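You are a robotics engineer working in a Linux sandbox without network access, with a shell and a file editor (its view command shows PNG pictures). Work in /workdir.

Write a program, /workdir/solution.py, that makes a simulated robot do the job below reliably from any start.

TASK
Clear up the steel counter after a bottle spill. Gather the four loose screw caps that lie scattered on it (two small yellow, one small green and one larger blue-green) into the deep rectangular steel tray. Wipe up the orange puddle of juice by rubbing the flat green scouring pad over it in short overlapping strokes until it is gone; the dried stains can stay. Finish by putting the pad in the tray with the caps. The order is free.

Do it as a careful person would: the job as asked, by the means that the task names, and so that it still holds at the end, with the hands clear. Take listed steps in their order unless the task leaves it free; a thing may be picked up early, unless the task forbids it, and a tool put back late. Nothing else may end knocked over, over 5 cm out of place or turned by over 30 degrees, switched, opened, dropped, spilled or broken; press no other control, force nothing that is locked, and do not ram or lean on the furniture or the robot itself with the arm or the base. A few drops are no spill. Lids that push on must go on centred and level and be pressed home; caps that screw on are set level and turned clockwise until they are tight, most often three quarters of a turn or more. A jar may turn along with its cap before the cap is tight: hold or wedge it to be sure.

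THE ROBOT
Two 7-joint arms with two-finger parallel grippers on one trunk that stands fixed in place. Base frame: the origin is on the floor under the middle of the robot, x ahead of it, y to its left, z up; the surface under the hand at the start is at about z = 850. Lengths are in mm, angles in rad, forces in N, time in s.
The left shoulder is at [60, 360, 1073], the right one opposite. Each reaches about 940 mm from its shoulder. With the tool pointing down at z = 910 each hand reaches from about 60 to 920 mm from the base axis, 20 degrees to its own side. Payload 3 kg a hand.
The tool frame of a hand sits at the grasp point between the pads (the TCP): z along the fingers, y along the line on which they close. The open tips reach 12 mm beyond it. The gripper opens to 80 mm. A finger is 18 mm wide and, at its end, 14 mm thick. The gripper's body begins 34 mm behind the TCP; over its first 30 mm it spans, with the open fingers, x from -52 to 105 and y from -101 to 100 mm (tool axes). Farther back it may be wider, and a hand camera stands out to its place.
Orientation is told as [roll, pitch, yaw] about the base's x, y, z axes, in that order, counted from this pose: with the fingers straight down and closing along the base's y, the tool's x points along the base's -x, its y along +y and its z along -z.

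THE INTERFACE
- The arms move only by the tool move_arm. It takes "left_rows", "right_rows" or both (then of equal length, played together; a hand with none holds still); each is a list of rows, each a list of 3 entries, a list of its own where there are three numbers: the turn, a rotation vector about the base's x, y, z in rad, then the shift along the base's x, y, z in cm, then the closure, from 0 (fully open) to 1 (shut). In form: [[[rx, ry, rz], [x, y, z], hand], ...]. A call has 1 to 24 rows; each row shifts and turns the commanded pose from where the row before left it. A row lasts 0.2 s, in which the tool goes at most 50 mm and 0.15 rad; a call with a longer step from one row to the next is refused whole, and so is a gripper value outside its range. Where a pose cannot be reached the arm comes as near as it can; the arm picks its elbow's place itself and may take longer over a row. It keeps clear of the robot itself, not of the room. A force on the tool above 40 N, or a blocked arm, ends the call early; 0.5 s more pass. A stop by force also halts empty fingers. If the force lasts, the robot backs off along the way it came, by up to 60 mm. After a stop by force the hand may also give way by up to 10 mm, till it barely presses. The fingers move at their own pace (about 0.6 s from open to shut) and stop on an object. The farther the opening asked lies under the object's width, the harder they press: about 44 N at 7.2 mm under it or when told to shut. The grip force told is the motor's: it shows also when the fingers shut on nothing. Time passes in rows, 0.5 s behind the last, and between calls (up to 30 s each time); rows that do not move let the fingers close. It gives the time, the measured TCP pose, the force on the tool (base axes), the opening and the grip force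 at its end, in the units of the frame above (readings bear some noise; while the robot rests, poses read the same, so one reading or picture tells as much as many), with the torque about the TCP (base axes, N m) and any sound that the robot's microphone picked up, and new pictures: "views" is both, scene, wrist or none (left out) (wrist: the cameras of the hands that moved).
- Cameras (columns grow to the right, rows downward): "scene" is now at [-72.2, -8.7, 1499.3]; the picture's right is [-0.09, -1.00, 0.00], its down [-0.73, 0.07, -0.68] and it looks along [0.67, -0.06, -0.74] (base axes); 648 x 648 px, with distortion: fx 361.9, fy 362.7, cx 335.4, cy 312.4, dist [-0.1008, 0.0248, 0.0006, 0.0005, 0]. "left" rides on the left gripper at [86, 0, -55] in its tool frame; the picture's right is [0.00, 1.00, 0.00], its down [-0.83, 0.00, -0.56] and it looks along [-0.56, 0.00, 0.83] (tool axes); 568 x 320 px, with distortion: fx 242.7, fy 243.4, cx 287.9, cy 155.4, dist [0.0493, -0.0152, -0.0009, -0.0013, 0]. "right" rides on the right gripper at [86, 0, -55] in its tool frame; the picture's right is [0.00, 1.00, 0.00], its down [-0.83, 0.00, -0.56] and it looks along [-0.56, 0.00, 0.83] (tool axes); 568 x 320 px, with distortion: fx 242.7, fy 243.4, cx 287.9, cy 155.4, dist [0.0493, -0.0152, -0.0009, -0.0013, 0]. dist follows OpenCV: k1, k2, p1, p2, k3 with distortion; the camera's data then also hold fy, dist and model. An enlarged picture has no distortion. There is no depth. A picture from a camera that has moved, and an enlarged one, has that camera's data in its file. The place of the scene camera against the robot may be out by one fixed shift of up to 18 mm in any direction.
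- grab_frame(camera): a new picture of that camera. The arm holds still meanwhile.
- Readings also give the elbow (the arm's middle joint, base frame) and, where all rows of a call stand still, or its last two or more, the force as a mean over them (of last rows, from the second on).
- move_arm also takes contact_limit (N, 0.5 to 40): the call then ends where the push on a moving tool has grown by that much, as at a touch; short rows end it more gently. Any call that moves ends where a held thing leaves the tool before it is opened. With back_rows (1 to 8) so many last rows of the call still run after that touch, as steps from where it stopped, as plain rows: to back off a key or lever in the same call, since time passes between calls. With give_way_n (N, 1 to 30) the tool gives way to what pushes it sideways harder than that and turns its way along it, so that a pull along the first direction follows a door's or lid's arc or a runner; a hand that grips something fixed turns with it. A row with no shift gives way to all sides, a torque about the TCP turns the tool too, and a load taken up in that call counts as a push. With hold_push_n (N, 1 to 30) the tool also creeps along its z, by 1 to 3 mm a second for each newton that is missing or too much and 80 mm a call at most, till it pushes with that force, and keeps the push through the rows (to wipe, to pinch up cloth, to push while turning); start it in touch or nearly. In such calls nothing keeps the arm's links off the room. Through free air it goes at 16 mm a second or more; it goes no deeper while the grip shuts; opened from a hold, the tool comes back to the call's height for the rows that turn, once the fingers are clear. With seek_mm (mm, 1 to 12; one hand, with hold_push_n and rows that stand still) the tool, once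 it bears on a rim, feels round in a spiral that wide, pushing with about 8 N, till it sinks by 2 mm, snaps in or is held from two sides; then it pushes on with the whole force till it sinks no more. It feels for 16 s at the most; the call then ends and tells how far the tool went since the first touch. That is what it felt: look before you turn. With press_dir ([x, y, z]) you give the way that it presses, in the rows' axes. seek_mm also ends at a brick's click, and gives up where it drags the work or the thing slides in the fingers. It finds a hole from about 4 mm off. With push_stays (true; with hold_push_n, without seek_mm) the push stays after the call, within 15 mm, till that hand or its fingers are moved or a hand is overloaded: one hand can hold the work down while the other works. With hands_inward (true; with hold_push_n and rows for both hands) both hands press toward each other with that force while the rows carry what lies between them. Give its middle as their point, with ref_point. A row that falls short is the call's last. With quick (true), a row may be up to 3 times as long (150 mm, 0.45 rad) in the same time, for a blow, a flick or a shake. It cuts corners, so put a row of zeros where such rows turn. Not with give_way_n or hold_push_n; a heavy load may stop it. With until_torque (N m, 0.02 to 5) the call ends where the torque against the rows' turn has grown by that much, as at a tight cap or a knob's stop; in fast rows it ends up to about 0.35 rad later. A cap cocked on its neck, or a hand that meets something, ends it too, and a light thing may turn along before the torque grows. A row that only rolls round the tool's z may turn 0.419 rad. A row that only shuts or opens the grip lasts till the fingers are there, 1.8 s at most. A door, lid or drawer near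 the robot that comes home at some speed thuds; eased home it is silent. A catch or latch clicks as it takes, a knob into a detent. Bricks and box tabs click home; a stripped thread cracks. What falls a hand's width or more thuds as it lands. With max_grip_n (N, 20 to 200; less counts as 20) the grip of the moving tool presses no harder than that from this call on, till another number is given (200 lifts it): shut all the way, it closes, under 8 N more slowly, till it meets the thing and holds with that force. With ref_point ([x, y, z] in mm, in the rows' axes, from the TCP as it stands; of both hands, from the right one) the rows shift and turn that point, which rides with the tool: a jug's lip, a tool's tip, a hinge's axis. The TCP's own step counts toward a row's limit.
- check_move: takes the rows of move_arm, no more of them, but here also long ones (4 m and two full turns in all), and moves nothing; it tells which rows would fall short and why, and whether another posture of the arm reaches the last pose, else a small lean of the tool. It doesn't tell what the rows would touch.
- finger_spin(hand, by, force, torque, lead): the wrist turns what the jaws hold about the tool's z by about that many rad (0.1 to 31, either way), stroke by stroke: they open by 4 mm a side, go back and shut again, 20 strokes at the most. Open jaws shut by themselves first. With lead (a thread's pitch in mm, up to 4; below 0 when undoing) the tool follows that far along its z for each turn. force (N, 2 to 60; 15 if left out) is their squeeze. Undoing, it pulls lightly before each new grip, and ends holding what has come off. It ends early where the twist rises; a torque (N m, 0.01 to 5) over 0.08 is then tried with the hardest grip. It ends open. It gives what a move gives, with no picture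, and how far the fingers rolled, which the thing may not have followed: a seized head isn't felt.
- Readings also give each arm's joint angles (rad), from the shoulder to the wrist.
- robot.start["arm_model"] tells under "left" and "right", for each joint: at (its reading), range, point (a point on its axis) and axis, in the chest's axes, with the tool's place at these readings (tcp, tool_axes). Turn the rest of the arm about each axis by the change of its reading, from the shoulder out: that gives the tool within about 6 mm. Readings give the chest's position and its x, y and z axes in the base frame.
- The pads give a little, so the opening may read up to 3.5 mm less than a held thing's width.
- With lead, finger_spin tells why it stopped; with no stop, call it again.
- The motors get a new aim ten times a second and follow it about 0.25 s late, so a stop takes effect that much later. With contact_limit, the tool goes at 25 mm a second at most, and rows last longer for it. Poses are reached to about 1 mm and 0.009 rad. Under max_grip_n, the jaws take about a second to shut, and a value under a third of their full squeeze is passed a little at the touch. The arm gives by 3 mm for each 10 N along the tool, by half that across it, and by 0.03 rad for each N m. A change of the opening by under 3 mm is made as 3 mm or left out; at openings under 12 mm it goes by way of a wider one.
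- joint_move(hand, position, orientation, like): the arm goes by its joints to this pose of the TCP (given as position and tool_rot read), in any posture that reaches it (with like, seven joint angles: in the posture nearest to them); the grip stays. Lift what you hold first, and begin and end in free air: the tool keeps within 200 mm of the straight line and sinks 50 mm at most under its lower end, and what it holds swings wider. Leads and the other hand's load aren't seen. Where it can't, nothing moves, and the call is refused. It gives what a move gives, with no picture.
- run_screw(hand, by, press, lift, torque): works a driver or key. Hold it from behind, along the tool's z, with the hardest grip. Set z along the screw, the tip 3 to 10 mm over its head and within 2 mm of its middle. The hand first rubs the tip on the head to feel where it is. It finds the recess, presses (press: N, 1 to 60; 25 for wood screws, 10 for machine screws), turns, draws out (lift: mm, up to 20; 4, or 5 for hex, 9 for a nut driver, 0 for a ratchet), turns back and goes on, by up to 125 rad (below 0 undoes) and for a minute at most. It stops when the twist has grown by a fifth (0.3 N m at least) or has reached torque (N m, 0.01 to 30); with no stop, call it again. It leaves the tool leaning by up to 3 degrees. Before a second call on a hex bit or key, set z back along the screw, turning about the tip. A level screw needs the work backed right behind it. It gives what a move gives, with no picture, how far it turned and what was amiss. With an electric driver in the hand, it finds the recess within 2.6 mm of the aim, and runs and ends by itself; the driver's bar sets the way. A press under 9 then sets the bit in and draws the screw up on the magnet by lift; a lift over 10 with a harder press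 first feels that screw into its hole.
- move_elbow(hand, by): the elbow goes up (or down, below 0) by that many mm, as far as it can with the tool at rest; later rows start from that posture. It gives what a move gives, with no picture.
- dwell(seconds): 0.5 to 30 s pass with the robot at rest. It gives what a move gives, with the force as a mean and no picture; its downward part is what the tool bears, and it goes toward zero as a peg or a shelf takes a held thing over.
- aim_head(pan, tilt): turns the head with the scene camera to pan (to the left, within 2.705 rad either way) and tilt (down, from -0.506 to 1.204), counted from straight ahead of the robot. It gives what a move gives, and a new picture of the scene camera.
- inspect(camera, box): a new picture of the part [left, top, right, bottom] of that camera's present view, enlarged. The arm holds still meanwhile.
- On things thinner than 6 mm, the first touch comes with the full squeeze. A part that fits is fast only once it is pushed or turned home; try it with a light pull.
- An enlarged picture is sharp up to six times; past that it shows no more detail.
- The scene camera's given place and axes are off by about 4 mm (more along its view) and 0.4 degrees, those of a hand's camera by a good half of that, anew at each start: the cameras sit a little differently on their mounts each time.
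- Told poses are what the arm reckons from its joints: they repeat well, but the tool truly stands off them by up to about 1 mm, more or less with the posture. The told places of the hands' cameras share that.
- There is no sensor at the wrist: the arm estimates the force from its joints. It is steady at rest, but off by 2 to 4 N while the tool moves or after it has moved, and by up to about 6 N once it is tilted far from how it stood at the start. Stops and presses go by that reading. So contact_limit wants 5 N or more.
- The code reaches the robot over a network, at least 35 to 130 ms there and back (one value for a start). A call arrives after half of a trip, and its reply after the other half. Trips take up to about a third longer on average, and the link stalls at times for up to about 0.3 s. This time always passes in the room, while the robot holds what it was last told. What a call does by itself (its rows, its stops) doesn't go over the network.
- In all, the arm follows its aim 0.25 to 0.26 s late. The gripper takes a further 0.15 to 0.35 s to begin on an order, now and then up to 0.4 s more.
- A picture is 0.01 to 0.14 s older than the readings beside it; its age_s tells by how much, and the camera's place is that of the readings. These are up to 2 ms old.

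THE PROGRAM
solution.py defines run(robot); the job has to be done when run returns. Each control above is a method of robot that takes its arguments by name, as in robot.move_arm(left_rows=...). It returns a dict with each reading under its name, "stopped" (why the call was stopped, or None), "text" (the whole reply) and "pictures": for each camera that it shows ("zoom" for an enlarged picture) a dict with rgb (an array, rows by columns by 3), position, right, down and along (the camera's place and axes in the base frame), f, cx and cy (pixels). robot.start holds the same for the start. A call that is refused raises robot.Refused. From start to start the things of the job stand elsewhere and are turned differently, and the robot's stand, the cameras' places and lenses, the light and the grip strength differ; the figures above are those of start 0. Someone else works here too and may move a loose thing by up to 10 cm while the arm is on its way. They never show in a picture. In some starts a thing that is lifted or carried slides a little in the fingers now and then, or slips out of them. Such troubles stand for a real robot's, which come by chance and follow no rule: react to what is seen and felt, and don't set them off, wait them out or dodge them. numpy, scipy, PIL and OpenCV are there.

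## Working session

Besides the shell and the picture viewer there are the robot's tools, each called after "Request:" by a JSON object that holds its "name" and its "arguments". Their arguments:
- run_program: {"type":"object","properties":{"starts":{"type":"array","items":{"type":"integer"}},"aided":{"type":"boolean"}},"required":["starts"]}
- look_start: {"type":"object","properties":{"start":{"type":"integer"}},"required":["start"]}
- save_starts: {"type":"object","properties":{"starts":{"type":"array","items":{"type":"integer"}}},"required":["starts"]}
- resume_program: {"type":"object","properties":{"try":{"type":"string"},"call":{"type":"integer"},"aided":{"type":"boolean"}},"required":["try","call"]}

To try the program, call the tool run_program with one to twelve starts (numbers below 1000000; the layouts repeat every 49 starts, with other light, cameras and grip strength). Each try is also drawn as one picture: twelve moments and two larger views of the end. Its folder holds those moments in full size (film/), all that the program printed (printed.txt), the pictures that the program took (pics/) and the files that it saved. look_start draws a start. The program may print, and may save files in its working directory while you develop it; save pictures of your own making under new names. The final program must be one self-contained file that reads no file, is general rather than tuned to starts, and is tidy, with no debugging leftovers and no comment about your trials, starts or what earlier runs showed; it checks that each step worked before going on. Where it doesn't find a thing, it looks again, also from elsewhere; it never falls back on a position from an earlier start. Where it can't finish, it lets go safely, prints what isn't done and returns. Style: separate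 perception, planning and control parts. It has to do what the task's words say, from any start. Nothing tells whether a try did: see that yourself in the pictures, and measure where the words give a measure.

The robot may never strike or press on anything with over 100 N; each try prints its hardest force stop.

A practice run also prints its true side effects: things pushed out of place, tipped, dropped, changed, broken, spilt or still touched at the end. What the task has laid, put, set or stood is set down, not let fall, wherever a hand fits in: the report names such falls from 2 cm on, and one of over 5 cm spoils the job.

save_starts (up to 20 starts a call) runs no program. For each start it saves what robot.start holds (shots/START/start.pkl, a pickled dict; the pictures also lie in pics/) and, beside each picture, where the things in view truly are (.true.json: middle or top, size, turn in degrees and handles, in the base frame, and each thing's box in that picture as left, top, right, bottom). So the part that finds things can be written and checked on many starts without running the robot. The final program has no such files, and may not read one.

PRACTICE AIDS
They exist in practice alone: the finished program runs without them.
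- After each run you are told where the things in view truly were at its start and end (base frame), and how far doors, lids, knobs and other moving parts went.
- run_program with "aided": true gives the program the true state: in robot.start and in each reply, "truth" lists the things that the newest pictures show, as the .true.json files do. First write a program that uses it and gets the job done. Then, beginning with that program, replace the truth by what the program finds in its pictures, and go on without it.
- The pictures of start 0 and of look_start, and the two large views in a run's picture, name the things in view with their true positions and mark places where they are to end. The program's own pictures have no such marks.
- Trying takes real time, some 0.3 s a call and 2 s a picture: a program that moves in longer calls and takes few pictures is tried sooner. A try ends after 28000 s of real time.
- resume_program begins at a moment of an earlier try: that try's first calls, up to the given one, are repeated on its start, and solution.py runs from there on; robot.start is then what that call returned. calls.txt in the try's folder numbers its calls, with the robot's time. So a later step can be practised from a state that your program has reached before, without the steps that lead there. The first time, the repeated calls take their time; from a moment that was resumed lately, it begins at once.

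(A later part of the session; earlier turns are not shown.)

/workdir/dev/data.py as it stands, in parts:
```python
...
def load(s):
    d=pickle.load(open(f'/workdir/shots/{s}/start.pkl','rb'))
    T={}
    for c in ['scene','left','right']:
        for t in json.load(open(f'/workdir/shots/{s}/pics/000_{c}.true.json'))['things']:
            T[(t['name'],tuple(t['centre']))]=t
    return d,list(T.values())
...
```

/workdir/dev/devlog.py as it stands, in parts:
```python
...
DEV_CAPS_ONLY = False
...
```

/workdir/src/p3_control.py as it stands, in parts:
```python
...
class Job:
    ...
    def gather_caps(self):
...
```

```bash
cd /workdir && cat src/p2_planning.py src/p3_control.py dev/devlog.py dev/build.sh
```

```text
# --------------------------------------------------------------------------- planning

TRAVEL_Z = RIM_Z + 45.0
PAD_TRAVEL_Z = RIM_Z + 100.0
MAX_STRETCH = 708.0
EASY_STRETCH = 670.0
CAP_GAP = 13.0
PINCH_OPENING = 72.0
STROKE_LENGTH = 60.0
STROKE_SPACING = 7.0

HAND_BODY = np.concatenate([
    box_points([-52, 105], np.linspace(-101, 101, 13), np.linspace(-34, -124, 10)),
    box_points(np.linspace(-52, 105, 9), [-101, 101], np.linspace(-34, -124, 10)),
])


def finger_tips(opening):
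    ys = opening / 2 + np.array([0.0, 7.0, 14.0])
    return box_points([-9, 0, 9], np.concatenate([ys, -ys]), [FINGER_REACH])


def tip_depth(lean):
    """How far the lowest edge of the fingers lies under the TCP."""
    return FINGER_REACH * math.cos(lean) + 9.0 * abs(math.sin(lean))


def nearest_gap(points, others):
    if len(others) == 0:
        return math.inf
    return float(np.linalg.norm(points[:, None, :2] - np.asarray(others)[None], axis=-1).min())


def room_beside(pose, tray):
    """The gap between the hand's body and the outside of the tray."""
    body = pose.to_base(HAND_BODY)
    sideways = tray.outside_by(body[:, :2]) + RIM_WIDTH * (body[:, 2] < RIM_Z - 12)
    above = body[:, 2] - RIM_Z
    return float(np.where(above > 0, np.hypot(np.maximum(sideways, 0), above), sideways).min())


def room_within(pose, tray):
    """The gap between the hand's body and the tray's walls, on the way straight down."""
    body = pose.to_base(HAND_BODY)
    body = body[body[:, 2] < RIM_Z + 15]
    taper = WALL_TAPER * np.clip((RIM_Z - body[:, 2]) / (RIM_Z - COUNTER_Z), 0, 1)
    return float((-tray.outside_by(body[:, :2], RIM_WIDTH) - taper).min())


@dataclass(frozen=True)
class Reach:
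    """What one arm can reach with its fingers down; outward is +1 for the left, -1 the right."""
    shoulder: np.ndarray
    outward: float

    def stretch(self, pose):
        wrist = pose.to_base([0, 0, -207.0]) - self.shoulder
        return math.hypot(np.linalg.norm(wrist[:2]) - 88.0, wrist[2])

    def yaws(self, xy, base, period):
        """Those of base + k * period that the last joint allows at xy."""
        dx, dy = xy - self.shoulder[:2]
        middle = math.atan2(dy, dx) - 0.8 * self.outward
        first = middle + wrap(base - middle, period)
        steps = math.ceil(math.pi / period)
        yaws = first + period * np.arange(-steps, steps + 1)
        return yaws[np.abs(yaws - middle) < 2.3]

    def effort(self, pose, from_yaw):
        """A cost for stretching, leaning and turning; infinite out of reach."""
        stretch = max(self.stretch(pose), self.stretch(pose.at_z(PAD_TRAVEL_Z)) - 10)
        if stretch > MAX_STRETCH:
            return math.inf
        return 0.5 * max(stretch - EASY_STRETCH, 0) + 35 * abs(pose.lean) + 3 * abs(pose.yaw - from_yaw)


def cheapest(options):
    cost, choice = min(options, key=lambda option: option[0], default=(math.inf, None))
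    return choice if cost < math.inf else None


def plan_look(tray, reach, viewpoint):
    """A pose from which the hand's camera sees the tray and the counter on its own side."""
    back, aside, yaw = ((110, 310, 0.35), (-20, 330, 0.9), (190, 400, 0.0))[viewpoint % 3]
    x = min(max(tray.xy[0] - back, 300.0), 600.0)
    position = np.array([x, tray.xy[1] + aside * reach.outward, COUNTER_Z + 330])
    return Pose(position, -yaw * reach.outward, -0.25)


def plan_cap_grasp(cap, tray, clutter, reach, from_yaw):
    """A grasp that keeps the hand off the tray and the fingers off the cap's neighbours."""
    clutter = [xy for xy in clutter if distance(xy, cap.xy) > cap.kind.radius + 9]
    tips = finger_tips(2 * (cap.kind.radius + CAP_GAP))
    options = []
    for lean in np.radians([0, 7, 14, 20]):
        position = at_height(cap.xy, COUNTER_Z + tip_depth(lean) + 1.0)
        for yaw in reach.yaws(cap.xy, tray.yaw, math.radians(10)):
            pose = Pose(position, yaw, lean)
            room = room_beside(pose, tray)
            if room < 4:
                continue
            crowding = 10 - min(nearest_gap(pose.to_base(tips), clutter), 10)
            if lean > 0.2:
                crowding += 0.5 * (25 - min(nearest_gap(pose.to_base([[90, 0, -40]]), clutter), 25))
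            cost = reach.effort(pose, from_yaw) + 2 * crowding - 1.5 * min(room, 16) - 0.2 * min(room, 35)
            options.append((cost, pose))
    return cheapest(options)


def poses_in_tray(tray, reach, z):
    """Poses at height z in the tray that leave the hand some room, each with that room."""
    for yaw in reach.yaws(tray.xy, tray.yaw, math.pi / 2):
        for lean in np.radians([0, 6, 12]):
            for local in box_points(np.arange(-80, 81, 8), np.arange(-56, 57, 8), [0])[:, :2]:
                pose = Pose(at_height(tray.to_base(local), z), yaw, lean)
                if tray.outside_by(pose.to_base([[26, 0, 0]])[0, :2]) < -85:
                    room = room_within(pose, tray)
                    if room >= 10:
                        yield pose, room


def plan_cap_rest(kind, grasp_lean, tray, stored, reach, from_yaw):
    """Where to set a cap down in the tray, clear of the caps that are there."""
    tips = finger_tips(2 * kind.radius + CAP_GAP)
    options = []
    for pose, room in poses_in_tray(tray, reach, TRAY_FLOOR_Z + FINGER_REACH):
        gaps = [min(distance(pose.position[:2], cap.xy) - kind.radius,
                    nearest_gap(pose.to_base(tips), [cap.xy])) - cap.kind.radius for cap in stored]
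        gap = min(gaps + [15.0])
        aside = distance(pose.position[:2], tray.xy)
        cost = (reach.effort(pose, from_yaw) - 2 * min(room, 19) - gap - 4 * min(gap - 5, 0)
                - 0.05 * aside + 10 * abs(pose.lean - grasp_lean))
        options.append((cost, pose.at_z(TRAY_FLOOR_Z + tip_depth(pose.lean))))
    return cheapest(options)


def plan_pad_pinch(pad, tray, reach, from_yaw):
    """The fingers stand on the pad's middle and close across its short side."""
    options = []
    for shift in (0, -12, 12, -24, 24):
        xy = pad.xy + shift * turn2(pad.yaw)[:, 0]
        for yaw in reach.yaws(xy, pad.yaw, math.pi):
            pose = Pose(at_height(xy, COUNTER_Z + PAD_THICKNESS + FINGER_REACH), yaw)
            room = room_beside(pose, tray)
            if room >= 5:
                options.append((reach.effort(pose, from_yaw) + 0.5 * abs(shift) - min(room, 25), pose))
    return cheapest(options)


def plan_strokes(points, yaw):
    """A zigzag of short overlapping strokes, along the line of the jaws, that covers points."""
    axes = turn2(yaw + math.pi / 2)
    local = points @ axes
    middle = (local.min(0) + local.max(0)) / 2
    half = np.maximum(np.ptp(local, axis=0) / 2 + 3, [20.0, 12.0])
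    length = min(2 * half[0], STROKE_LENGTH)
    bands = np.linspace(-1, 1, math.ceil(2 * half[0] / STROKE_LENGTH - 0.2)) * (half[0] - length / 2)
    lanes = np.linspace(-half[1], half[1], math.ceil(2 * half[1] / STROKE_SPACING) + 1)
    path = []
    for number, band in enumerate(bands):
        for lane in lanes[::(-1) ** number]:
            path.append((band + (-1) ** len(path) * length / 2, lane))
    return (np.array(path) + middle) @ axes.T


def plan_pad_rest(tray, stored, reach, from_yaw):
    """Where to lay the pad in the tray: flat on the floor, and beside the caps if it can be."""
    corners = box_points([-PAD_SIZE[0] / 2, PAD_SIZE[0] / 2], [-PAD_SIZE[1] / 2, PAD_SIZE[1] / 2], [0])
    options = []
    for pose, room in poses_in_tray(tray, reach, TRAY_FLOOR_Z + PAD_THICKNESS + FINGER_REACH):
        margin = -tray.outside_by(pose.to_base(corners)[:, :2], RIM_WIDTH + WALL_TAPER).max()
        if margin < 5:
            continue
        overlap = 0.0
        for cap in stored:
            local = np.abs((cap.xy - pose.position[:2]) @ turn2(pose.yaw))
            overlap += max((PAD_SIZE / 2 + cap.kind.radius - local).min(), 0)
        cost = reach.effort(pose, from_yaw) - 2 * min(room, 19) - 0.5 * min(margin, 20) + 0.1 * overlap
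        options.append((cost, pose))
    return cheapest(options)


# ---------------------------------------------------------------------------- control

FAST, STEADY, SLOW, CREEP = 45.0, 25.0, 10.0, 3.0   # mm per row
ROW_TURN = 0.13
ROWS_PER_CALL = 24
TOUCH_N = 8.0
CAP_GRIP_N = 25.0
PINCH_PUSH_N = (11.0, 15.0, 19.0)
WIPE_PUSH_N = 9.0
WIPE_STEP = 15.0
LOOK_OPENING = 14.0


class StepFailed(Exception):
    """A step did not do what it was meant to; the job looks again and retries."""


class Arm:
    """One arm: its readings and its moves."""

    def __init__(self, rig, side):
        self.rig, self.side = rig, side
        start = rig.robot.start
        shoulder = np.add(start["chest position"], start["arm_model"][side]["point"][0])
        self.reach = Reach(shoulder, 1.0 if side == "left" else -1.0)
        self.closure = 1 - self.opening / FULL_OPENING
        self.yaw_hint = 0.0
        self.load = None

    def reading(self, name):
        return np.array(self.rig.readings[f"{self.side}_{name}"], float)

    @property
    def opening(self):
        return float(self.reading("gripper_width"))

    @property
    def axes(self):
        return Rotation.from_euler("xyz", self.reading("tool_rot")).as_matrix() @ Pose(None).axes

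    @property
    def pose(self):
        _, pitch, yaw = self.reading("tool_rot")
        return Pose(self.reading("position"), self.yaw_hint + wrap(yaw - self.yaw_hint), -pitch)

    def set_opening(self, opening):
        """The opening that the next rows ask for."""
        self.closure = 1 - min(opening, FULL_OPENING) / FULL_OPENING

    def rows(self, legs):
        """Rows along straight legs, each a pose and the step per row."""
        rows, last, axes = [], self.pose, self.axes
        for pose, step in legs:
            turn = math.hypot(pose.yaw - last.yaw, pose.lean - last.lean)
            shift = pose.position - last.position
            count = max(1, math.ceil(np.linalg.norm(shift) / step), math.ceil(turn / ROW_TURN))
            for share in np.arange(1, count + 1) / count:
                between = Pose(None, last.yaw + share * (pose.yaw - last.yaw),
                               last.lean + share * (pose.lean - last.lean)).axes
                turn_vector = Rotation.from_matrix(between @ axes.T).as_rotvec()
                rows.append([turn_vector.tolist(), (shift / count / 10).tolist(), self.closure])
                axes = between
            last = pose
        return rows

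    def still_rows(self, count):
        return [[[0.0] * 3, [0.0] * 3, self.closure]] * count

    def legs_to(self, pose, travel_z):
        """Up to the travelling height if need be, then straight to pose."""
        here = self.pose
        rise = [(here.at_z(travel_z), STEADY)] if here.position[2] < travel_z - 15 else []
        return rise + [(pose, FAST)]

    def move(self, legs, **options):
        """Follow the legs; it must end at the last pose."""
        stopped = self.rig.play({self: self.rows(legs)}, **options)
        if stopped or distance(self.pose.position, legs[-1][0].position) > 8:
            raise StepFailed(f"the {self.side} hand did not arrive ({stopped})")

    def feel_to(self, pose, step, **options):
        """Move until pose or a light touch; gives how far above pose the hand ends."""
        self.rig.play({self: self.rows([(pose, step)])}, contact_limit=TOUCH_N, **options)
        return self.pose.position[2] - pose.position[2]

    def grip(self, opening, rows=1, **options):
        self.set_opening(opening)
        self.rig.play({self: self.still_rows(rows)}, **options)

    def occluders(self, own_camera):
        """Point clouds whose hulls cover the parts of this arm that a camera may see."""
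        pose, half = self.pose, self.opening / 2
        clouds = [pose.to_base(box_points([-13, 13], [side * (half - 4), side * (half + 20)], [15, -5]).tolist()
                               + box_points([-13, 13], [side * (half + 6), side * (half + 32)], [-34]).tolist())
                  for side in (1, -1)]
        if isinstance(self.load, Pad):
            clouds.append(pose.to_base(box_points([-70, 70], [-52, 52], [32, -8])))
        elif self.load is not None:
            clouds.append(pose.to_base(box_points([-half - 5, half + 5], [-half, half], [18, -12])))
        if not own_camera:
            ball = box_points([-60, 60], [-60, 60], [-60, 60])
            joints = [self.reach.shoulder, self.reading("elbow"), pose.to_base([0, 0, -207.0]),
                      pose.to_base([0, 0, -150.0])]
            clouds += [np.concatenate([a + ball, b + ball]) for a, b in zip(joints, joints[1:])]
            clouds.append(pose.to_base(box_points([-35, 35], [-104, 104], [-34, -100])))
            clouds.append(pose.to_base(box_points([-52, 105], [-22, 22], [-34, -100])))
        return clouds


class Rig:
    """The robot: plays rows, and keeps the newest readings and pictures."""

    def __init__(self, robot):
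        self.robot = robot
        self.readings = dict(robot.start)
        self.pictures = robot.start["pictures"]
        self.arms = [Arm(self, "left"), Arm(self, "right")]
        self.scene_shift = np.zeros(3)

    def play(self, rows_by_arm, views=None, **options):
        """Play the arms' rows together; gives the reason if they were stopped."""
        count = max(len(rows) for rows in rows_by_arm.values())
        padded = {arm: rows + arm.still_rows(count - len(rows)) for arm, rows in rows_by_arm.items()}
        for first in range(0, count, ROWS_PER_CALL):
            last = first + ROWS_PER_CALL
            arguments = {f"{arm.side}_rows": rows[first:last] for arm, rows in padded.items()}
            if views and last >= count:
                arguments["views"] = views
            reply = self.robot.move_arm(**arguments, **options)
            self.readings.update(reply)
            self.pictures = reply.get("pictures", {})
            for arm, rows in padded.items():
                if not reply["stopped"]:
                    arm.yaw_hint += sum(row[0][2] for row in rows[first:last])
                arm.yaw_hint = arm.pose.yaw
                log_move(self, arm, reply, options)
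            if reply["stopped"]:
                return reply["stopped"]
        return None

    def view(self, camera):
        """The camera's view as things now stand."""
        if camera not in self.pictures:
            self.pictures = {**self.pictures, **self.robot.grab_frame(camera=camera)["pictures"]}
        return self._view(self.pictures[camera], camera)

    def scene_close_up(self, xy, half):
        """An enlarged view of the counter round xy from the scene camera."""
        scene = self.view("scene")
        corners = scene.project(box_points(xy[0] + np.array([-half, half]),
                                           xy[1] + np.array([-half, half]), [COUNTER_Z]))
        size = np.array(scene.clear.shape[::-1])
        box = np.concatenate([np.clip(corners.min(0), 0, size - 20), np.clip(corners.max(0), 20, size)])
        reply = self.robot.inspect(camera="scene", box=box.astype(int).tolist())
< truncated lines 337-382 >
...] += from_hands.xy - from_scene.xy
        if not (from_hands or from_scene):
            raise StepFailed("the tray is not in sight")
        self.tray = from_hands or from_scene
        views = hands + [rig.view("scene")]
        self.stored, loose = sort_caps(views, self.tray)
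        self.loose = [cap for cap in loose if not any(same_cap(cap, other) for other in self.mirages)]
        pads = [pad for pad in map(find_pad, views) if pad]
        self.pad = max(pads, key=lambda pad: pad.fit, default=None)
        if self.puddle is None:
            self.puddle = find_puddle(views[-1]) or find_puddle(views[0]) or find_puddle(views[1])
        log("survey", self.tray, "stored", self.stored, "loose", self.loose, self.pad,
            self.puddle and self.puddle.xy, rig.scene_shift)

    def tray_moved(self, cameras):
        """Check the tray with the first camera that shows it well; tells whether it has moved."""
        for camera in cameras:
            tray = find_tray([self.rig.view(camera)], self.tray)
            if tray:
                moved = tray.shift_from(self.tray) > 12
                log("tray check", camera, round(tray.shift_from(self.tray), 1))
                if moved:
                    self.stored = [replace(cap, xy=tray.to_base((cap.xy - self.tray.xy) @ turn2(self.tray.yaw)))
                                   for cap in self.stored]
                    self.tray = tray
                return moved
        return False

    def arms_for(self, xy):
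        """Both arms, the one on that side of the tray first."""
        return sorted(self.rig.arms, key=lambda arm: arm.reach.outward * (self.tray.xy[1] - xy[1]))

    def give_way_to(self, worker):
        """Take the other arm out of the worker's way."""
        other = next(arm for arm in self.rig.arms if arm is not worker)
        rest = plan_look(self.tray, other.reach, 0)
        if distance(other.pose.position, rest.position) > 60:
            other.move(other.legs_to(rest, TRAVEL_Z))

    # The caps.

    def missing_kinds(self):
        return [kind for kind in CAP_KINDS
                if sum(cap.kind == kind for cap in self.stored) < kind.count]

    def next_cap(self):
        """The likeliest loose cap of each missing kind; of these, the one farthest to the right."""
        wanted = []
        for kind in self.missing_kinds():
            missing = kind.count - sum(cap.kind == kind for cap in self.stored)
            wanted += [cap for cap in self.loose if cap.kind == kind][:missing]
        return min(wanted, key=lambda cap: cap.xy[1], default=None)

    def gather_caps(self):
        while self.missing_kinds():
            cap = self.next_cap()
            if cap is None:
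                self.viewpoint += 1
                raise StepFailed("a cap is not in sight")
            self.loose = [other for other in self.loose if other is not cap]
            arm, grasp = self.pick_cap(cap)
            self.store_cap(arm, cap.kind, grasp)

    def sight_cap(self, arm, cap):
        """The cap as the hand's camera now sees it, wherever it lies, and the clutter round it."""
        view = self.rig.view(arm.side)
        seen = [other for other in sort_caps([view], self.tray)[1]
                if other.kind == cap.kind and other.fit > 0.6]
        if not seen:
            return None, []
        cap = min(seen, key=lambda other: distance(other.xy, cap.xy))
        return cap, coloured_spots(view, cap.xy, 110.0)

    def pick_cap(self, cap):
        clutter = [other.xy for other in self.loose]
        for arm in self.arms_for(cap.xy):
            grasp = plan_cap_grasp(cap, self.tray, clutter, arm.reach, -arm.reach.outward * math.pi / 2)
            if grasp:
                break
        else:
            raise StepFailed(f"no grasp reaches the {cap.kind.colour} cap")
        self.give_way_to(arm)
        arm.set_opening(2 * (cap.kind.radius + CAP_GAP))
        for number in range(4):
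            arm.move(arm.legs_to(grasp.backed_to(TRAVEL_Z), TRAVEL_Z), views="both")
            self.tray_moved(["scene"])
            seen, clutter = self.sight_cap(arm, cap)
            if seen is None:
                self.mirages = self.mirages[-1:] + [cap]
                raise StepFailed(f"the {cap.kind.colour} cap is not where it was seen")
            cap, grasp = seen, plan_cap_grasp(seen, self.tray, clutter, arm.reach, grasp.yaw)
            log("hover", cap, grasp, grasp and room_beside(grasp, self.tray))
            if grasp is None:
                raise StepFailed(f"no grasp reaches the {cap.kind.colour} cap")
            if distance(grasp.backed_to(TRAVEL_Z).position, arm.pose.position) > 40:
                continue
            near_z = grasp.position[2] + cap.kind.height + 14
            arm.move([(grasp.backed_to(TRAVEL_Z), STEADY), (grasp.backed_to(near_z), SLOW)], views="wrist")
            seen, _ = self.sight_cap(arm, cap)
            log("near", seen)
            if seen and distance(seen.xy, cap.xy) < 6:
                grasp = replace(grasp, position=at_height(seen.xy, grasp.position[2]))
                self.close_on_cap(arm, seen, grasp)
                return arm, grasp
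            arm.move([(grasp.backed_to(TRAVEL_Z), STEADY)])
        raise StepFailed(f"the {cap.kind.colour} cap does not keep its place")

    def close_on_cap(self, arm, cap, grasp):
        if arm.feel_to(grasp, 4.0) > 4:
            raise StepFailed("the fingers met something beside the cap")
        arm.grip(0.0, rows=2, max_grip_n=CAP_GRIP_N, views=DEV_VIEWS)
        arm.load = cap
        self.check_load(arm)

    def check_load(self, arm):
        """The jaws' opening must fit what they are meant to hold."""
        if isinstance(arm.load, Cap):
            held = abs(arm.opening - (2 * arm.load.kind.radius - 2)) < 6
        else:
            held = arm.opening > 2.5
        if not held:
            raise StepFailed(f"the {arm.side} hand does not hold its load")

    def lower_into_tray(self, arm, plan, travel_z, lift):
        """Carry the load over the tray, check the tray's place, and lower it until it rests."""
        for _ in range(3):
            rest = plan()
            if rest is None:
                raise StepFailed("no place in the tray is within reach")
            log("rest", rest, room_within(rest, self.tray), arm.reach.stretch(rest))
            arm.move(lift + arm.legs_to(rest.at_z(travel_z), 0.0), views="both")
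            lift = []
            self.check_load(arm)
            if self.tray_moved(["scene", arm.side]):
                continue
            arm.move([(rest.at_z(rest.position[2] + 45), SLOW)])
            if arm.feel_to(rest, 4.0) < 35:
                return rest
            arm.move([(rest.at_z(travel_z), STEADY)])
        raise StepFailed("the way into the tray is not clear")

    def store_cap(self, arm, kind, grasp):
        rest = self.lower_into_tray(
            arm, lambda: plan_cap_rest(kind, grasp.lean, self.tray, self.stored, arm.reach, grasp.yaw),
            TRAVEL_Z, [(grasp.backed_to(TRAVEL_Z), STEADY)])
        arm.grip(2 * kind.radius + CAP_GAP)
        arm.load = None
        arm.move([(rest.at_z(TRAVEL_Z), STEADY)], views="wrist")
        seen = sort_caps([self.rig.view(arm.side)], self.tray)[0]
        seen = [cap for cap in seen if cap.kind == kind and distance(cap.xy, rest.position[:2]) < 22]
        log("placed", seen)
        if not seen:
            raise StepFailed(f"the {kind.colour} cap is not where it was set down")
        self.stored.append(seen[0])

    # The pad.

    def pick_pad(self):
        if self.pad is None:
            self.viewpoint += 1
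            raise StepFailed("the pad is not in sight")
        for arm in self.arms_for(self.pad.xy):
            pinch = plan_pad_pinch(self.pad, self.tray, arm.reach, -arm.reach.outward * math.pi / 2)
            if pinch:
                break
        else:
            raise StepFailed("no pinch reaches the pad")
        self.give_way_to(arm)
        arm.set_opening(PINCH_OPENING)
        for _ in range(4):
            arm.move(arm.legs_to(pinch.at_z(PAD_TRAVEL_Z), TRAVEL_Z), views="both")
            self.tray_moved(["scene"])
            pad = find_pad(self.rig.view(arm.side))
            pinch = pad and plan_pad_pinch(pad, self.tray, arm.reach, pinch.yaw)
            log("pad hover", pad, pinch)
            if pinch is None:
                raise StepFailed("the pad is not where it was seen")
            if distance(pinch.position[:2], arm.pose.position[:2]) > 30:
                continue
            arm.move([(pinch.at_z(TRAVEL_Z), STEADY), (pinch.at_z(pinch.position[2] + 20), SLOW)], views="wrist")
            if self.pad_lies_under(arm):
                self.pinch_pad(arm, pad, pinch)
                return arm
        raise StepFailed("the pad does not keep its place")

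    def pad_lies_under(self, arm):
        """Whether the pad's green fills the space that the jaws will sweep."""
        view = self.rig.view(arm.side)
        under = arm.pose.to_base(box_points([20, 30], np.linspace(-40, 40, 9), [0]))
        pixels = view.project(at_height(under[:, :2], COUNTER_Z + PAD_THICKNESS)).astype(np.float32)
        green = cv2.remap(view.mask("green"), pixels[None], None, cv2.INTER_NEAREST)
        log("under", green.mean())
        return green.mean() > 0.85

    def pinch_pad(self, arm, pad, pinch):
        push = PINCH_PUSH_N[min(self.pinches, len(PINCH_PUSH_N) - 1)]
        self.pinches += 1
        arm.feel_to(pinch.at_z(pinch.position[2] - 2), CREEP)
        arm.grip(PINCH_OPENING, rows=5, hold_push_n=push, max_grip_n=200)
        arm.grip(0.0, rows=6, hold_push_n=push)
        arm.load = pad
        arm.move([(pinch.at_z(pinch.position[2] + 35), SLOW)], views=DEV_VIEWS)
        self.check_load(arm)

    def wipe(self, arm):
        """Rub the pad over the puddle, and over whatever is left of it, until it is gone."""
        yaw, hover_z = arm.pose.yaw, arm.pose.position[2]
        aside = arm.pose
        points = self.puddle.points
        for _ in range(5):
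            path = plan_strokes(points, yaw)
            first = Pose(at_height(path[0], hover_z), yaw)
            arm.move([(first, STEADY)])
            arm.feel_to(first.at_z(COUNTER_Z + FINGER_REACH + 4), 4.0)
            level = arm.pose.position[2]
            legs = [(Pose(at_height(xy, level), yaw), WIPE_STEP) for xy in path[1:]]
            arm.grip(0.0, rows=3, hold_push_n=WIPE_PUSH_N)
            rows = arm.rows([(pose.at_z(arm.pose.position[2]), step) for pose, step in legs])
            self.rig.play({arm: rows}, hold_push_n=WIPE_PUSH_N, views=DEV_VIEWS)
            arm.move([(Pose(at_height(path[-1], hover_z), yaw), SLOW), (aside, FAST)], views="both")
            self.check_load(arm)
            view = self.rig.scene_close_up(self.puddle.xy, 100.0)
            points = juice_left(view, self.puddle)
            log("juice left", len(points), view.shows(self.puddle.xy, 45.0))
            if len(points) < 12:
                self.wiped = True
                return
        raise StepFailed("some juice is left")

    def store_pad(self, arm):
        rest = self.lower_into_tray(
            arm, lambda: plan_pad_rest(self.tray, self.stored, arm.reach, arm.pose.yaw),
            PAD_TRAVEL_Z, [(arm.pose.at_z(PAD_TRAVEL_Z), STEADY)])
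        arm.grip(PINCH_OPENING, rows=2)
        arm.load = None
        arm.move([(rest.at_z(PAD_TRAVEL_Z), STEADY)], views="wrist")
        self.pad = find_pad(self.rig.view(arm.side))
        log("pad placed", self.pad)
        if not (self.pad and self.tray.holds(self.pad.xy)):
            raise StepFailed("the pad does not lie in the tray")
        self.pad_stored = True

    # The whole.

    def let_go(self):
        """Set down whatever a hand still holds, and draw the hands up along their fingers."""
        for arm in self.rig.arms:
            if arm.load is not None and arm.opening > 2.5:
                arm.feel_to(arm.pose.at_z(COUNTER_Z + FINGER_REACH + 2), 5.0)
                arm.grip(max(arm.opening + 20, 50.0), rows=2)
            arm.load = None
            if arm.pose.position[2] < TRAVEL_Z - 15:
                inside = self.tray.holds(arm.pose.position[:2])
                up = arm.pose.at_z(TRAVEL_Z) if inside else arm.pose.backed_to(TRAVEL_Z)
                self.rig.play({arm: arm.rows([(up, STEADY)])})

    def undone(self):
        items = [f"a {kind.colour} cap is not in the tray" for kind in self.missing_kinds()]
        if not self.wiped:
            items.append("the puddle is not wiped up")
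        if not self.pad_stored:
            items.append("the pad is not in the tray")
        return items

    def work(self):
        self.survey()
        self.gather_caps()
        if DEV_CAPS_ONLY:
            self.wiped = self.pad_stored = True
            return
        arm = self.pick_pad()
        if not self.wiped:
            self.wipe(arm)
        self.store_pad(arm)

    def run(self):
        if self.find_first_tray():
            for _ in range(4):
                try:
                    self.work()
                    break
                except StepFailed as failure:
                    print(f"Trying again: {failure}.")
                    self.let_go()
            self.survey()
        undone = self.undone()
        print("Not done: " + "; ".join(undone) + "." if undone else "The job is done.")


def run(robot):
    Job(robot).run()


# ---- development logging
import time as _time
_T0 = _time.time()
DEV_VIEWS = "wrist"
DEV_CAPS_ONLY = False
np.set_printoptions(precision=1, suppress=True)
def _fmt(x):
    if isinstance(x, Cap): return f"{x.kind.colour}{x.xy}{x.fit:.2f}"
    if isinstance(x, Tray): return f"Tray{x.xy}{math.degrees(x.yaw):.1f}"
    if isinstance(x, Pad): return f"Pad{x.xy}{math.degrees(x.yaw):.1f}/{x.fit:.2f}"
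    if isinstance(x, Pose): return f"Pose{x.position}y{math.degrees(x.yaw):.0f}l{math.degrees(x.lean):.0f}"
    if isinstance(x, list): return "[" + " ".join(_fmt(y) for y in x) + "]"
    if isinstance(x, float): return f"{x:.2f}"
    return str(x)
def log(*a): print("  #", *[_fmt(x) for x in a], flush=True)
def log_move(rig, arm, reply, options):
    o = ",".join(f"{k[:4]}{v}" for k, v in options.items())
    print(f"[{_time.time()-_T0:.0f}] t={reply['clock']:.1f} {arm.side[0]} {_fmt(arm.pose)} F={arm.reading('contact_force')} w={arm.opening} g={arm.reading('grip_force')} {o} {(reply['stopped'] or '')[:90]}", flush=True)
    if reply.get("truth") and reply.get("pictures"):
        print("      T", " ".join(f"{t['name'][:5]}{[round(v) for v in t['centre']]}" + (f"tilt{t['tilt']}" if t.get('tilt') else "") for t in reply["truth"]
              if t["name"] in ("steel pan", "scouring pad") or (t["name"] == "lid" and t["size"][0] < 60)), flush=True)
#!/bin/bash
cd /workdir
cat src/p0_head.py src/p1_perception.py src/p2_planning.py src/p3_control.py dev/devlog.py > solution.py
[ -n "$1" ] && echo "$1" >> solution.py
python3 -m py_compile solution.py
```

```bash
cd /workdir && sed -n 150,205p src/p3_control.py; cat dev/data.py dev/mont.py; nproc
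```

```text
        corners = scene.project(box_points(xy[0] + np.array([-half, half]),
                                           xy[1] + np.array([-half, half]), [COUNTER_Z]))
        size = np.array(scene.clear.shape[::-1])
        box = np.concatenate([np.clip(corners.min(0), 0, size - 20), np.clip(corners.max(0), 20, size)])
        reply = self.robot.inspect(camera="scene", box=box.astype(int).tolist())
        return self._view(reply["pictures"]["zoom"], "scene")

    def _view(self, picture, camera):
        if camera == "scene":
            picture = {**picture, "position": np.add(picture["position"], self.scene_shift)}
        return View(picture, [cloud for arm in self.arms for cloud in arm.occluders(arm.side == camera)])


class Job:
    """The whole job: what is known of the counter, and the steps that change it."""

    def __init__(self, robot):
        self.rig = Rig(robot)
        self.tray = None
        self.pad = None
        self.puddle = None
        self.stored, self.loose, self.mirages = [], [], []
        self.wiped = False
        self.pad_stored = False
        self.pinches = 0
        self.viewpoint = 0

    # Looking.

    def find_first_tray(self):
        """A rough pose of the tray from the scene camera, turning the head if it has to."""
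        for pan, tilt in ((None, None), (-0.1, 0.85), (-0.45, 0.8), (0.3, 0.8)):
            if pan is not None:
                self.rig.pictures = self.rig.robot.aim_head(pan=pan, tilt=tilt)["pictures"]
            self.tray = find_tray([self.rig.view("scene")])
            if self.tray:
                return True
        return False

    def survey(self):
        """Raise both hands over the counter and find everything anew."""
        rig = self.rig
        for arm in rig.arms:
            arm.set_opening(LOOK_OPENING)
        rig.play({arm: arm.rows(arm.legs_to(plan_look(self.tray, arm.reach, self.viewpoint), TRAVEL_Z))
                  for arm in rig.arms}, views="both")
        hands = [rig.view(arm.side) for arm in rig.arms]
        from_hands = find_tray(hands, self.tray) or find_tray(hands)
        from_scene = find_tray([rig.view("scene")], from_hands or self.tray)
        if from_hands and from_scene and from_scene.shift_from(from_hands) < 45:
            rig.scene_shift[:2] += from_hands.xy - from_scene.xy
        if not (from_hands or from_scene):
            raise StepFailed("the tray is not in sight")
        self.tray = from_hands or from_scene
        views = hands + [rig.view("scene")]
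        self.stored, loose = sort_caps(views, self.tray)
import json,pickle,glob,os
import numpy as np, cv2
from PIL import Image
def load(s):
    d=pickle.load(open(f'/workdir/shots/{s}/start.pkl','rb'))
    T={}
    for c in ['scene','left','right']:
        for t in json.load(open(f'/workdir/shots/{s}/pics/000_{c}.true.json'))['things']:
            T[(t['name'],tuple(t['centre']))]=t
    return d,list(T.values())
def starts(): return sorted(int(os.path.basename(p)) for p in glob.glob('/workdir/shots/*'))
def loadpic(path):
    j=json.load(open(path[:-4]+'.json'))
    for k in ('position','right','down','along','dist'):
        if k in j: j[k]=np.array(j[k],float)
    j['rgb']=np.array(Image.open(path).convert('RGB'))
    return j
def tray(T): return [t for t in T if t['name']=='steel pan'][0]
def caps(T): return [t for t in T if t['name']=='lid' and t['centre'][2]<900]
import sys
from PIL import Image, ImageDraw
out=sys.argv[1]; cols=int(sys.argv[2]); w=int(sys.argv[3]); fs=sys.argv[4:]
ims=[]
for f in fs:
    im=Image.open(f).convert('RGB'); im=im.resize((w,int(im.height*w/im.width)),Image.LANCZOS)
    ImageDraw.Draw(im).text((3,3),f.replace('runs/','').replace('pics/',''),fill=(255,255,0)); ims.append(im)
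rows=[ims[i:i+cols] for i in range(0,len(ims),cols)]
H=sum(max(i.height for i in r) for r in rows)
M=Image.new('RGB',(w*cols,H)); y=0
for r in rows:
    for k,i in enumerate(r): M.paste(i,(k*w,y))
    y+=max(i.height for i in r)
M.save(out)
2
```

```bash
cd /workdir && python3 - <<'E'
import re
p='src/p3_control.py'; s=open(p).read()
s=s.replace("""        self.gather_caps()
        if DEV_CAPS_ONLY""","""        if not DEV_PAD_ONLY:
            self.gather_caps()
        if DEV_CAPS_ONLY""")
s=s.replace("for _ in range(4):\n                try:","for _ in range(DEV_TRIES):\n                try:")
s=s.replace("        for _ in range(5):\n            path","        for _ in range(3):\n            path")
open(p,'w').write(s)
p='dev/devlog.py'; s=open(p).read()
s=s.replace("DEV_CAPS_ONLY = False","DEV_CAPS_ONLY = False\nDEV_PAD_ONLY = False\nDEV_TRIES = 4")
open(p,'w').write(s)
E
dev/build.sh "DEV_PAD_ONLY = True; DEV_TRIES = 1"; python3 - <<'E'
import sys; sys.path.insert(0,'dev')
import data
for s in range(0,12):
    d,T=data.load(s)
    print(s,[ (t['name'][:6],[round(v) for v in t['centre']]) for t in T if t['name'] in('scouring pad','steel pan')])
print({t['name'] for t in T})
E
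```

```text
0 [('steel ', [515, -147, 900]), ('scouri', [600, 170, 855])]
1 [('steel ', [536, -89, 900]), ('scouri', [700, 170, 855])]
2 [('steel ', [650, -155, 900]), ('scouri', [700, 170, 855])]
3 [('steel ', [493, -164, 900]), ('scouri', [650, 170, 855])]
4 [('steel ', [497, -62, 900]), ('scouri', [600, 220, 855])]
5 [('steel ', [604, -109, 900]), ('scouri', [700, 220, 855])]
6 [('steel ', [599, -173, 900]), ('scouri', [700, 170, 855])]
7 [('steel ', [532, -101, 900]), ('scouri', [650, 220, 855])]
8 [('steel ', [517, -131, 900]), ('scouri', [600, 170, 855])]
9 [('steel ', [518, -92, 900]), ('scouri', [650, 220, 855])]
10 [('steel ', [544, -172, 900]), ('scouri', [600, 170, 855])]
11 [('steel ', [590, -254, 900]), ('scouri', [650, 120, 855])]
{'steel pan', 'nail brush', 'scouring pad', 'lid'}
```

Request:
{"name": "run_program", "arguments": {"starts": [0,5,11], "aided": true}}

```text
start 0: the program ran to its end; ended at 57 s after 21 calls; force stops 0; side effects: none; picture: runs/006_start0/film.png
truly, at the start (base frame, mm): lid middle [341.0, 80.0, 855.0], turned -90.0 degrees; steel pan middle [515.0, -147.0, 900.0], turned 156.0 degrees; lid middle [371.0, -400.0, 855.0], turned -90.0 degrees; lid middle [471.0, -410.0, 861.0], turned -90.0 degrees; lid middle [441.0, 90.0, 855.0], turned -90.0 degrees; scouring pad middle [600.0, 170.0, 855.0]; sanitiser bottle trigger middle [945.0, -434.0, 1075.0], turned to -0.0 degrees (shut 0.0, open 20.0); side plate middle [900.0, -130.0, 1460.0], turned -113.0 degrees; mug middle [840.0, -460.0, 1497.0], turned -157.0 degrees; lid middle [931.0, -230.0, 956.0], turned -90.0 degrees; used mug middle [831.0, -370.0, 897.0], turned 110.0 degrees; hand scoop middle [801.0, -170.0, 871.0], turned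 -85.0 degrees; mug middle [960.0, -320.0, 1497.0], turned -122.0 degrees; soda crystals tub middle [931.0, -230.0, 904.0], turned -90.0 degrees; nail brush middle [581.0, -550.0, 867.0], turned -102.0 degrees
truly, at the end (base frame, mm): lid middle [341.0, 80.0, 855.0], turned -90.0 degrees; steel pan middle [515.0, -147.0, 900.0], turned 156.0 degrees; lid middle [371.0, -400.0, 855.0], turned -90.0 degrees; lid middle [471.0, -410.0, 861.0], turned -90.0 degrees; lid middle [441.0, 90.0, 855.0], turned -90.0 degrees; scouring pad middle [521.0, -174.0, 859.0]; nail brush middle [581.0, -550.0, 867.0], turned -102.0 degrees
truly, parts that move: sanitiser bottle trigger turns from 0 (shut) to 20 (open) degrees: -0 at the start, -0 to -0 on the way, -0 at the end; kitchen scale tare button slides from 0 (shut) to 2 (open) mm: -0 at the start, -0 to -0 on the way, -0 at the end; fridge thermostat dial turns from -60 (shut) to 60 (open) degrees: 0 at the start, 0 to 0 on the way, 0 at the end; fridge power switch turns from -9 (shut) to 9 (open) degrees: 9 at the start, 9 to 9 on the way, 9 at the end; first fridge door turns from 0 (shut) to 105 (open) degrees: 0 at the start, 0 to 0 on the way, 0 at the end
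ped in row 9 (left hand): the force on the tool changed by as much as was asked; the c
[299] t=24.8 l Pose[487.9 191.9 869. ]y-82l0 F=[0.1 0.3 5.4] w=3.4 g=43.9 hold9.0 
[432] t=30.2 l Pose[436.6 218.7 868.1]y-82l0 F=[5.8 0.5 6.1] w=3.6 g=44.0 hold9.0 
[554] t=35.6 l Pose[452.5 253.7 867.6]y-82l-0 F=[-5.3 -2.9 11.3] w=3.4 g=43.6 hold9.0 
[578] t=36.6 l Pose[475.4 260.4 867.8]y-82l-0 F=[-3.2 -1.5  9.1] w=3.4 g=43.9 hold9.0 
      T lid[341, 80, 855] steel[515, -147, 900] lid[371, -400, 855] lid[471, -410, 861] lid[441, 90, 855] scour[474, 257, 864]
[636] t=39.0 l Pose[598.6 174.3 897.5]y-82l-0 F=[ 0.5  0.6 -1.4] w=3.4 g=44.1  
      T lid[341, 80, 855] steel[515, -147, 900] lid[371, -400, 855] lid[471, -410, 861] lid[441, 90, 855] scour[598, 171, 885]
  # juice left 0 True
  # rest Pose[ 523.2 -171.1  873. ]y-114l0 24.20 616.86
[720] t=43.0 l Pose[ 522.5 -172.1 1050.2]y-114l-0 F=[ 1.4  0.1 -0.6] w=3.4 g=44.2  
      T lid[341, 80, 855] steel[515, -147, 900] lid[371, -400, 855] lid[471, -410, 861] lid[441, 90, 855] scour[521, -175, 1038]
  # tray fit Tray[ 514.1 -149.5]156.1 1.53 0.82
  # tray check scene 1.10
[792] t=46.7 l Pose[ 524.3 -170.1  918.4]y-114l-0 F=[ 0.5  0.  -0.5] w=3.4 g=44.3  
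[843] t=49.7 l Pose[ 523.3 -170.9  875.2]y-114l0 F=[ 1.2 -1.   3.5] w=3.2 g=44.1 cont8.0 
[865] t=51.3 l Pose[ 523.2 -171.2  873.7]y-114l-0 F=[-0.2  0.   3.5] w=72.2 g=0.0  
[877] t=53.6 l Pose[ 523.  -170.9 1049.1]y-114l-0 F=[ 0.3 -1.4 -0.8] w=72.4 g=0.1  
      T lid[341, 80, 855] steel[515, -147, 900] lid[371, -400, 855] lid[471, -410, 861] lid[441, 90, 855] scour[521, -174, 859]
  # pad placed Pad[ 521.3 -171.6]64.9/0.89
[881] t=56.8 l Pose[ 403.9  160.5 1180. ]y-19l-14 F=[ 0.4 -0.6 -0.1] w=14.4 g=0.1  
      T lid[341, 80, 855] steel[515, -147, 900] lid[371, -400, 855] lid[471, -410, 861] lid[441, 90, 855] scour[521, -174, 859]
[881] t=56.8 r Pose[ 405.3 -460.  1179.5]y20l-14 F=[ 0.6 -1.3 -0.8] w=14.0 g=0.1  
      T lid[341, 80, 855] steel[515, -147, 900] lid[371, -400, 855] lid[471, -410, 861] lid[441, 90, 855] scour[521, -174, 859]
  # tray fit Tray[ 514.6 -149.5]156.4 1.38 0.95
  # tray fit Tray[ 515.  -150.1]156.2 1.47 1.00
  # survey Tray[ 514.6 -149.5]156.4 stored [] loose [yellow[434.8  89.1]0.88 green[335.8  79.9]0.76 teal[ 462.3 -411.1]0.53 yellow[ 369.5 -404.2]0.93 green[242.5  73.6]0.87] Pad[ 518.3 -183. ]65.1/0.86 [450.6 225.1] [-10.3  -1.9   0. ]
Not done: a yellow cap is not in the tray; a green cap is not in the tray; a teal cap is not in the tray.

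start 5: the program ran to its end; ended at 53 s after 20 calls; force stops 0; side effects: none; picture: runs/006_start5/film.png
truly, at the start (base frame, mm): lid middle [422.0, 130.0, 855.0], turned -90.0 degrees; steel pan middle [604.0, -109.0, 900.0], turned -163.0 degrees; lid middle [452.0, -350.0, 855.0], turned -90.0 degrees; lid middle [552.0, -360.0, 861.0], turned -90.0 degrees; lid middle [522.0, 140.0, 855.0], turned -90.0 degrees; scouring pad middle [700.0, 220.0, 855.0]; hand scoop middle [882.0, -120.0, 871.0], turned -85.0 degrees; used mug middle [912.0, -320.0, 897.0], turned 110.0 degrees; sanitiser bottle trigger middle [1026.0, -384.0, 1075.0], turned to -0.0 degrees (shut 0.0, open 20.0); lid middle [1012.0, -180.0, 956.0], turned -90.0 degrees; nail brush middle [662.0, -500.0, 867.0], turned -102.0 degrees
truly, at the end (base frame, mm): lid middle [422.0, 130.0, 855.0], turned -90.0 degrees; steel pan middle [604.0, -109.0, 900.0], turned -163.0 degrees; lid middle [452.0, -350.0, 855.0], turned -90.0 degrees; lid middle [552.0, -360.0, 861.0], turned -90.0 degrees; lid middle [522.0, 140.0, 855.0], turned -90.0 degrees; scouring pad middle [604.0, -128.0, 859.0]; nail brush middle [662.0, -500.0, 867.0], turned -102.0 degrees
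truly, parts that move: sanitiser bottle trigger turns from 0 (shut) to 20 (open) degrees: -0 at the start, -0 to -0 on the way, -0 at the end; kitchen scale tare button slides from 0 (shut) to 2 (open) mm: -0 at the start, -0 to -0 on the way, -0 at the end; fridge thermostat dial turns from -60 (shut) to 60 (open) degrees: 0 at the start, 0 to 0 on the way, 0 at the end; fridge power switch turns from -9 (shut) to 9 (open) degrees: 9 at the start, 9 to 9 on the way, 9 at the end; first fridge door turns from 0 (shut) to 105 (open) degrees: 0 at the start, 0 to 0 on the way, 0 at the end
[224] t=20.6 l Pose[589.6 249.2 899.3]y-82l-0 F=[ 2.3 -0.2  0.5] w=3.4 g=35.1  
[288] t=23.0 l Pose[589.5 247.8 869.2]y-82l-0 F=[ 0.6 -0.3  6.9] w=3.4 g=35.1 cont8.0 
[319] t=24.1 l Pose[589.2 247.1 868.6]y-82l-0 F=[1.1 0.  7.9] w=3.4 g=35.3 hold9.0 
[468] t=29.5 l Pose[583.  286.7 867.7]y-82l0 F=[-3.5 -1.6  9.2] w=3.4 g=34.9 hold9.0 
[562] t=33.2 l Pose[579.5 312.4 867.7]y-82l0 F=[-3.6 -2.2  9.7] w=3.4 g=35.0 hold9.0 
      T lid[422, 130, 855] steel[604, -109, 900] lid[452, -350, 855] lid[552, -360, 861] lid[522, 140, 855] scour[577, 310, 865]
[620] t=35.4 l Pose[695.2 221.9 896.1]y-82l-0 F=[ 0.6 -0.3  0.6] w=3.4 g=35.4  
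      T lid[422, 130, 855] steel[604, -109, 900] lid[452, -350, 855] lid[552, -360, 861] lid[522, 140, 855] scour[694, 221, 886]
  # juice left 0 True
  # rest Pose[ 599.4 -127.4  873. ]y-73l0 24.20 639.10
[722] t=39.8 l Pose[ 599.3 -127.5 1049.8]y-73l0 F=[ 0.3 -1.4  0.7] w=3.4 g=34.8  
      T lid[422, 130, 855] steel[604, -109, 900] lid[452, -350, 855] lid[552, -360, 861] lid[522, 140, 855] scour[598, -129, 1040]
  # tray fit Tray[ 600.2 -108.8]19.2 1.06 0.76
  # tray check scene 8.40
[796] t=43.4 l Pose[ 600.1 -126.6  917.5]y-73l-0 F=[ 1.2 -0.6  1.2] w=3.4 g=35.0  
[853] t=46.3 l Pose[ 599.2 -128.2  875.1]y-73l-0 F=[ 1.6 -0.8  4. ] w=3.4 g=35.0 cont8.0 
[876] t=48.1 l Pose[ 598.8 -128.3  874.5]y-73l-0 F=[ 0.9 -1.   2.7] w=72.2 g=0.3  
[886] t=50.2 l Pose[ 600.  -127.1 1048.8]y-73l-0 F=[ 0.8 -1.7  0.7] w=72.2 g=0.0  
      T lid[422, 130, 855] steel[604, -109, 900] lid[452, -350, 855] lid[552, -360, 861] lid[522, 140, 855] scour[604, -128, 859]
  # pad placed Pad[ 600.5 -126. ]107.5/0.92
[890] t=53.4 l Pose[ 492.5  199.4 1180.4]y-20l-14 F=[-0.5 -0.7  0.8] w=13.9 g=0.0  
      T lid[422, 130, 855] steel[604, -109, 900] lid[452, -350, 855] lid[552, -360, 861] lid[522, 140, 855] scour[604, -128, 859]
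[890] t=53.4 r Pose[ 492.4 -419.7 1179.7]y20l-14 F=[ 2.   1.1 -3.4] w=14.0 g=0.0  
      T lid[422, 130, 855] steel[604, -109, 900] lid[452, -350, 855] lid[552, -360, 861] lid[522, 140, 855] scour[604, -128, 859]
  # tray fit Tray[ 602.5 -107.6]17.5 1.60 0.97
  # tray fit Tray[ 602.1 -110. ]17.5 1.06 1.00
  # survey Tray[ 602.5 -107.6]17.5 stored [] loose [yellow[515.9 139.5]0.84 green[417.3 129.8]0.68 yellow[ 449.1 -349.8]0.92 teal[ 546.6 -361.4]0.80 green[326.8 123.5]0.87] Pad[ 604.5 -141.1]107.4/0.86 [553.5 278.1] [-10.1  -1.4   0. ]
Not done: a yellow cap is not in the tray; a green cap is not in the tray; a teal cap is not in the tray.

start 11: the program ran to its end; ended at 56 s after 21 calls; force stops 0; side effects: none; picture: runs/006_start11/film.png
truly, at the start (base frame, mm): lid middle [381.0, 30.0, 855.0], turned -90.0 degrees; steel pan middle [590.0, -254.0, 900.0], turned 7.0 degrees; lid middle [411.0, -450.0, 855.0], turned -90.0 degrees; lid middle [511.0, -460.0, 861.0], turned -90.0 degrees; lid middle [481.0, 40.0, 855.0], turned -90.0 degrees; scouring pad middle [650.0, 120.0, 855.0]; nail brush middle [621.0, -600.0, 867.0], turned -102.0 degrees
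truly, at the end (base frame, mm): lid middle [381.0, 30.0, 855.0], turned -90.0 degrees; steel pan middle [590.0, -254.0, 900.0], turned 7.0 degrees; lid middle [411.0, -450.0, 855.0], turned -90.0 degrees; lid middle [511.0, -460.0, 861.0], turned -90.0 degrees; lid middle [481.0, 40.0, 855.0], turned -90.0 degrees; scouring pad middle [570.0, -284.0, 859.0]; nail brush middle [621.0, -600.0, 867.0], turned -102.0 degrees; dish brush middle [631.0, -790.0, 870.0], turned -86.0 degrees
truly, parts that move: kitchen scale tare button slides from 0 (shut) to 2 (open) mm: -0 at the start, -0 to -0 on the way, -0 at the end; fridge thermostat dial turns from -60 (shut) to 60 (open) degrees: 0 at the start, 0 to 0 on the way, 0 at the end; fridge power switch turns from -9 (shut) to 9 (open) degrees: 9 at the start, 9 to 9 on the way, 9 at the end; first fridge door turns from 0 (shut) to 105 (open) degrees: 0 at the start, 0 to 0 on the way, 0 at the end
g=30.5 cont8.0 stopped in row 9 (left hand): the force on the tool changed by as much as was asked; the c
[310] t=24.6 l Pose[531.5 148.4 869.7]y-82l0 F=[ 0.2 -1.2  6.8] w=3.6 g=31.0 hold9.0 
[449] t=30.0 l Pose[480.2 175.8 868.6]y-82l-0 F=[3.3 0.  7. ] w=3.8 g=30.5 hold9.0 
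[579] t=35.4 l Pose[496.4 211.9 867.7]y-82l-0 F=[-3.7 -0.4  9.4] w=3.6 g=31.0 hold9.0 
[605] t=36.4 l Pose[519.6 219.  868. ]y-82l-0 F=[-5.2 -0.1  8.4] w=3.6 g=30.6 hold9.0 
      T lid[381, 30, 855] steel[590, -254, 900] lid[411, -450, 855] lid[511, -460, 861] lid[481, 40, 855] scour[517, 218, 865]
[662] t=38.6 l Pose[647.1 119.8 897.8]y-82l-0 F=[-1.4 -1.1  0.9] w=3.6 g=30.5  
      T lid[381, 30, 855] steel[590, -254, 900] lid[411, -450, 855] lid[511, -460, 861] lid[481, 40, 855] scour[645, 120, 887]
  # juice left 0 True
  # rest Pose[ 565.8 -281.1  873. ]y-83l12 15.09 692.01
[760] t=43.0 l Pose[ 565.4 -280.9 1050.6]y-82l12 F=[0.  0.8 0.3] w=3.6 g=30.8  
      T lid[381, 30, 855] steel[590, -254, 900] lid[411, -450, 855] lid[511, -460, 861] lid[481, 40, 855] scour[564, -284, 1041]
  # tray fit Tray[ 584.1 -254.9]7.4 1.30 0.53
  # tray check scene 2.80
[832] t=46.6 l Pose[ 566.4 -280.8  915.8]y-83l12 F=[0.5 0.6 0.9] w=3.6 g=30.9  
[888] t=49.4 l Pose[ 564.9 -281.4  875.7]y-83l12 F=[0.1 0.6 5.2] w=3.6 g=31.2 cont8.0 
[909] t=51.4 l Pose[ 564.6 -281.3  873.6]y-83l12 F=[-0.6  0.1  2.4] w=71.7 g=0.1  
[918] t=53.8 l Pose[ 566.3 -280.6 1049.4]y-83l12 F=[-0.4 -1.5  0. ] w=71.7 g=0.0  
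      T lid[381, 30, 855] steel[590, -254, 900] lid[411, -450, 855] lid[511, -460, 861] lid[481, 40, 855] scour[570, -284, 859]
  # pad placed Pad[ 569.4 -303.5]97.2/0.75
[922] t=56.4 l Pose[ 475.5   55.1 1180.6]y-20l-15 F=[-0.4 -0.1  0.9] w=13.9 g=0.0  
      T lid[381, 30, 855] steel[590, -254, 900] lid[411, -450, 855] lid[511, -460, 861] lid[481, 40, 855] scour[570, -284, 859]
[922] t=56.4 r Pose[ 477.2 -564.5 1179.9]y20l-14 F=[ 0.2  1.3 -0.7] w=13.9 g=0.0  
      T lid[381, 30, 855] steel[590, -254, 900] lid[411, -450, 855] lid[511, -460, 861] lid[481, 40, 855] scour[570, -284, 859]
  # tray fit Tray[ 586.9 -252.6]8.0 1.55 0.96
  # tray fit Tray[ 586.6 -254.6]7.6 1.13 1.00
  # survey Tray[ 586.9 -252.6]8.0 stored [] loose [yellow[475.6  38.9]0.88 green[377.  29.]0.72 yellow[ 409.2 -433.3]0.60 teal[ 504.7 -463.1]0.82 green[275.1  39.4]0.87] Pad[ 566.8 -291.5]97.4/0.92 [494.7 182.1] [-25.7  -2.1   0. ]
Not done: a yellow cap is not in the tray; a green cap is not in the tray; a teal cap is not in the tray.
```

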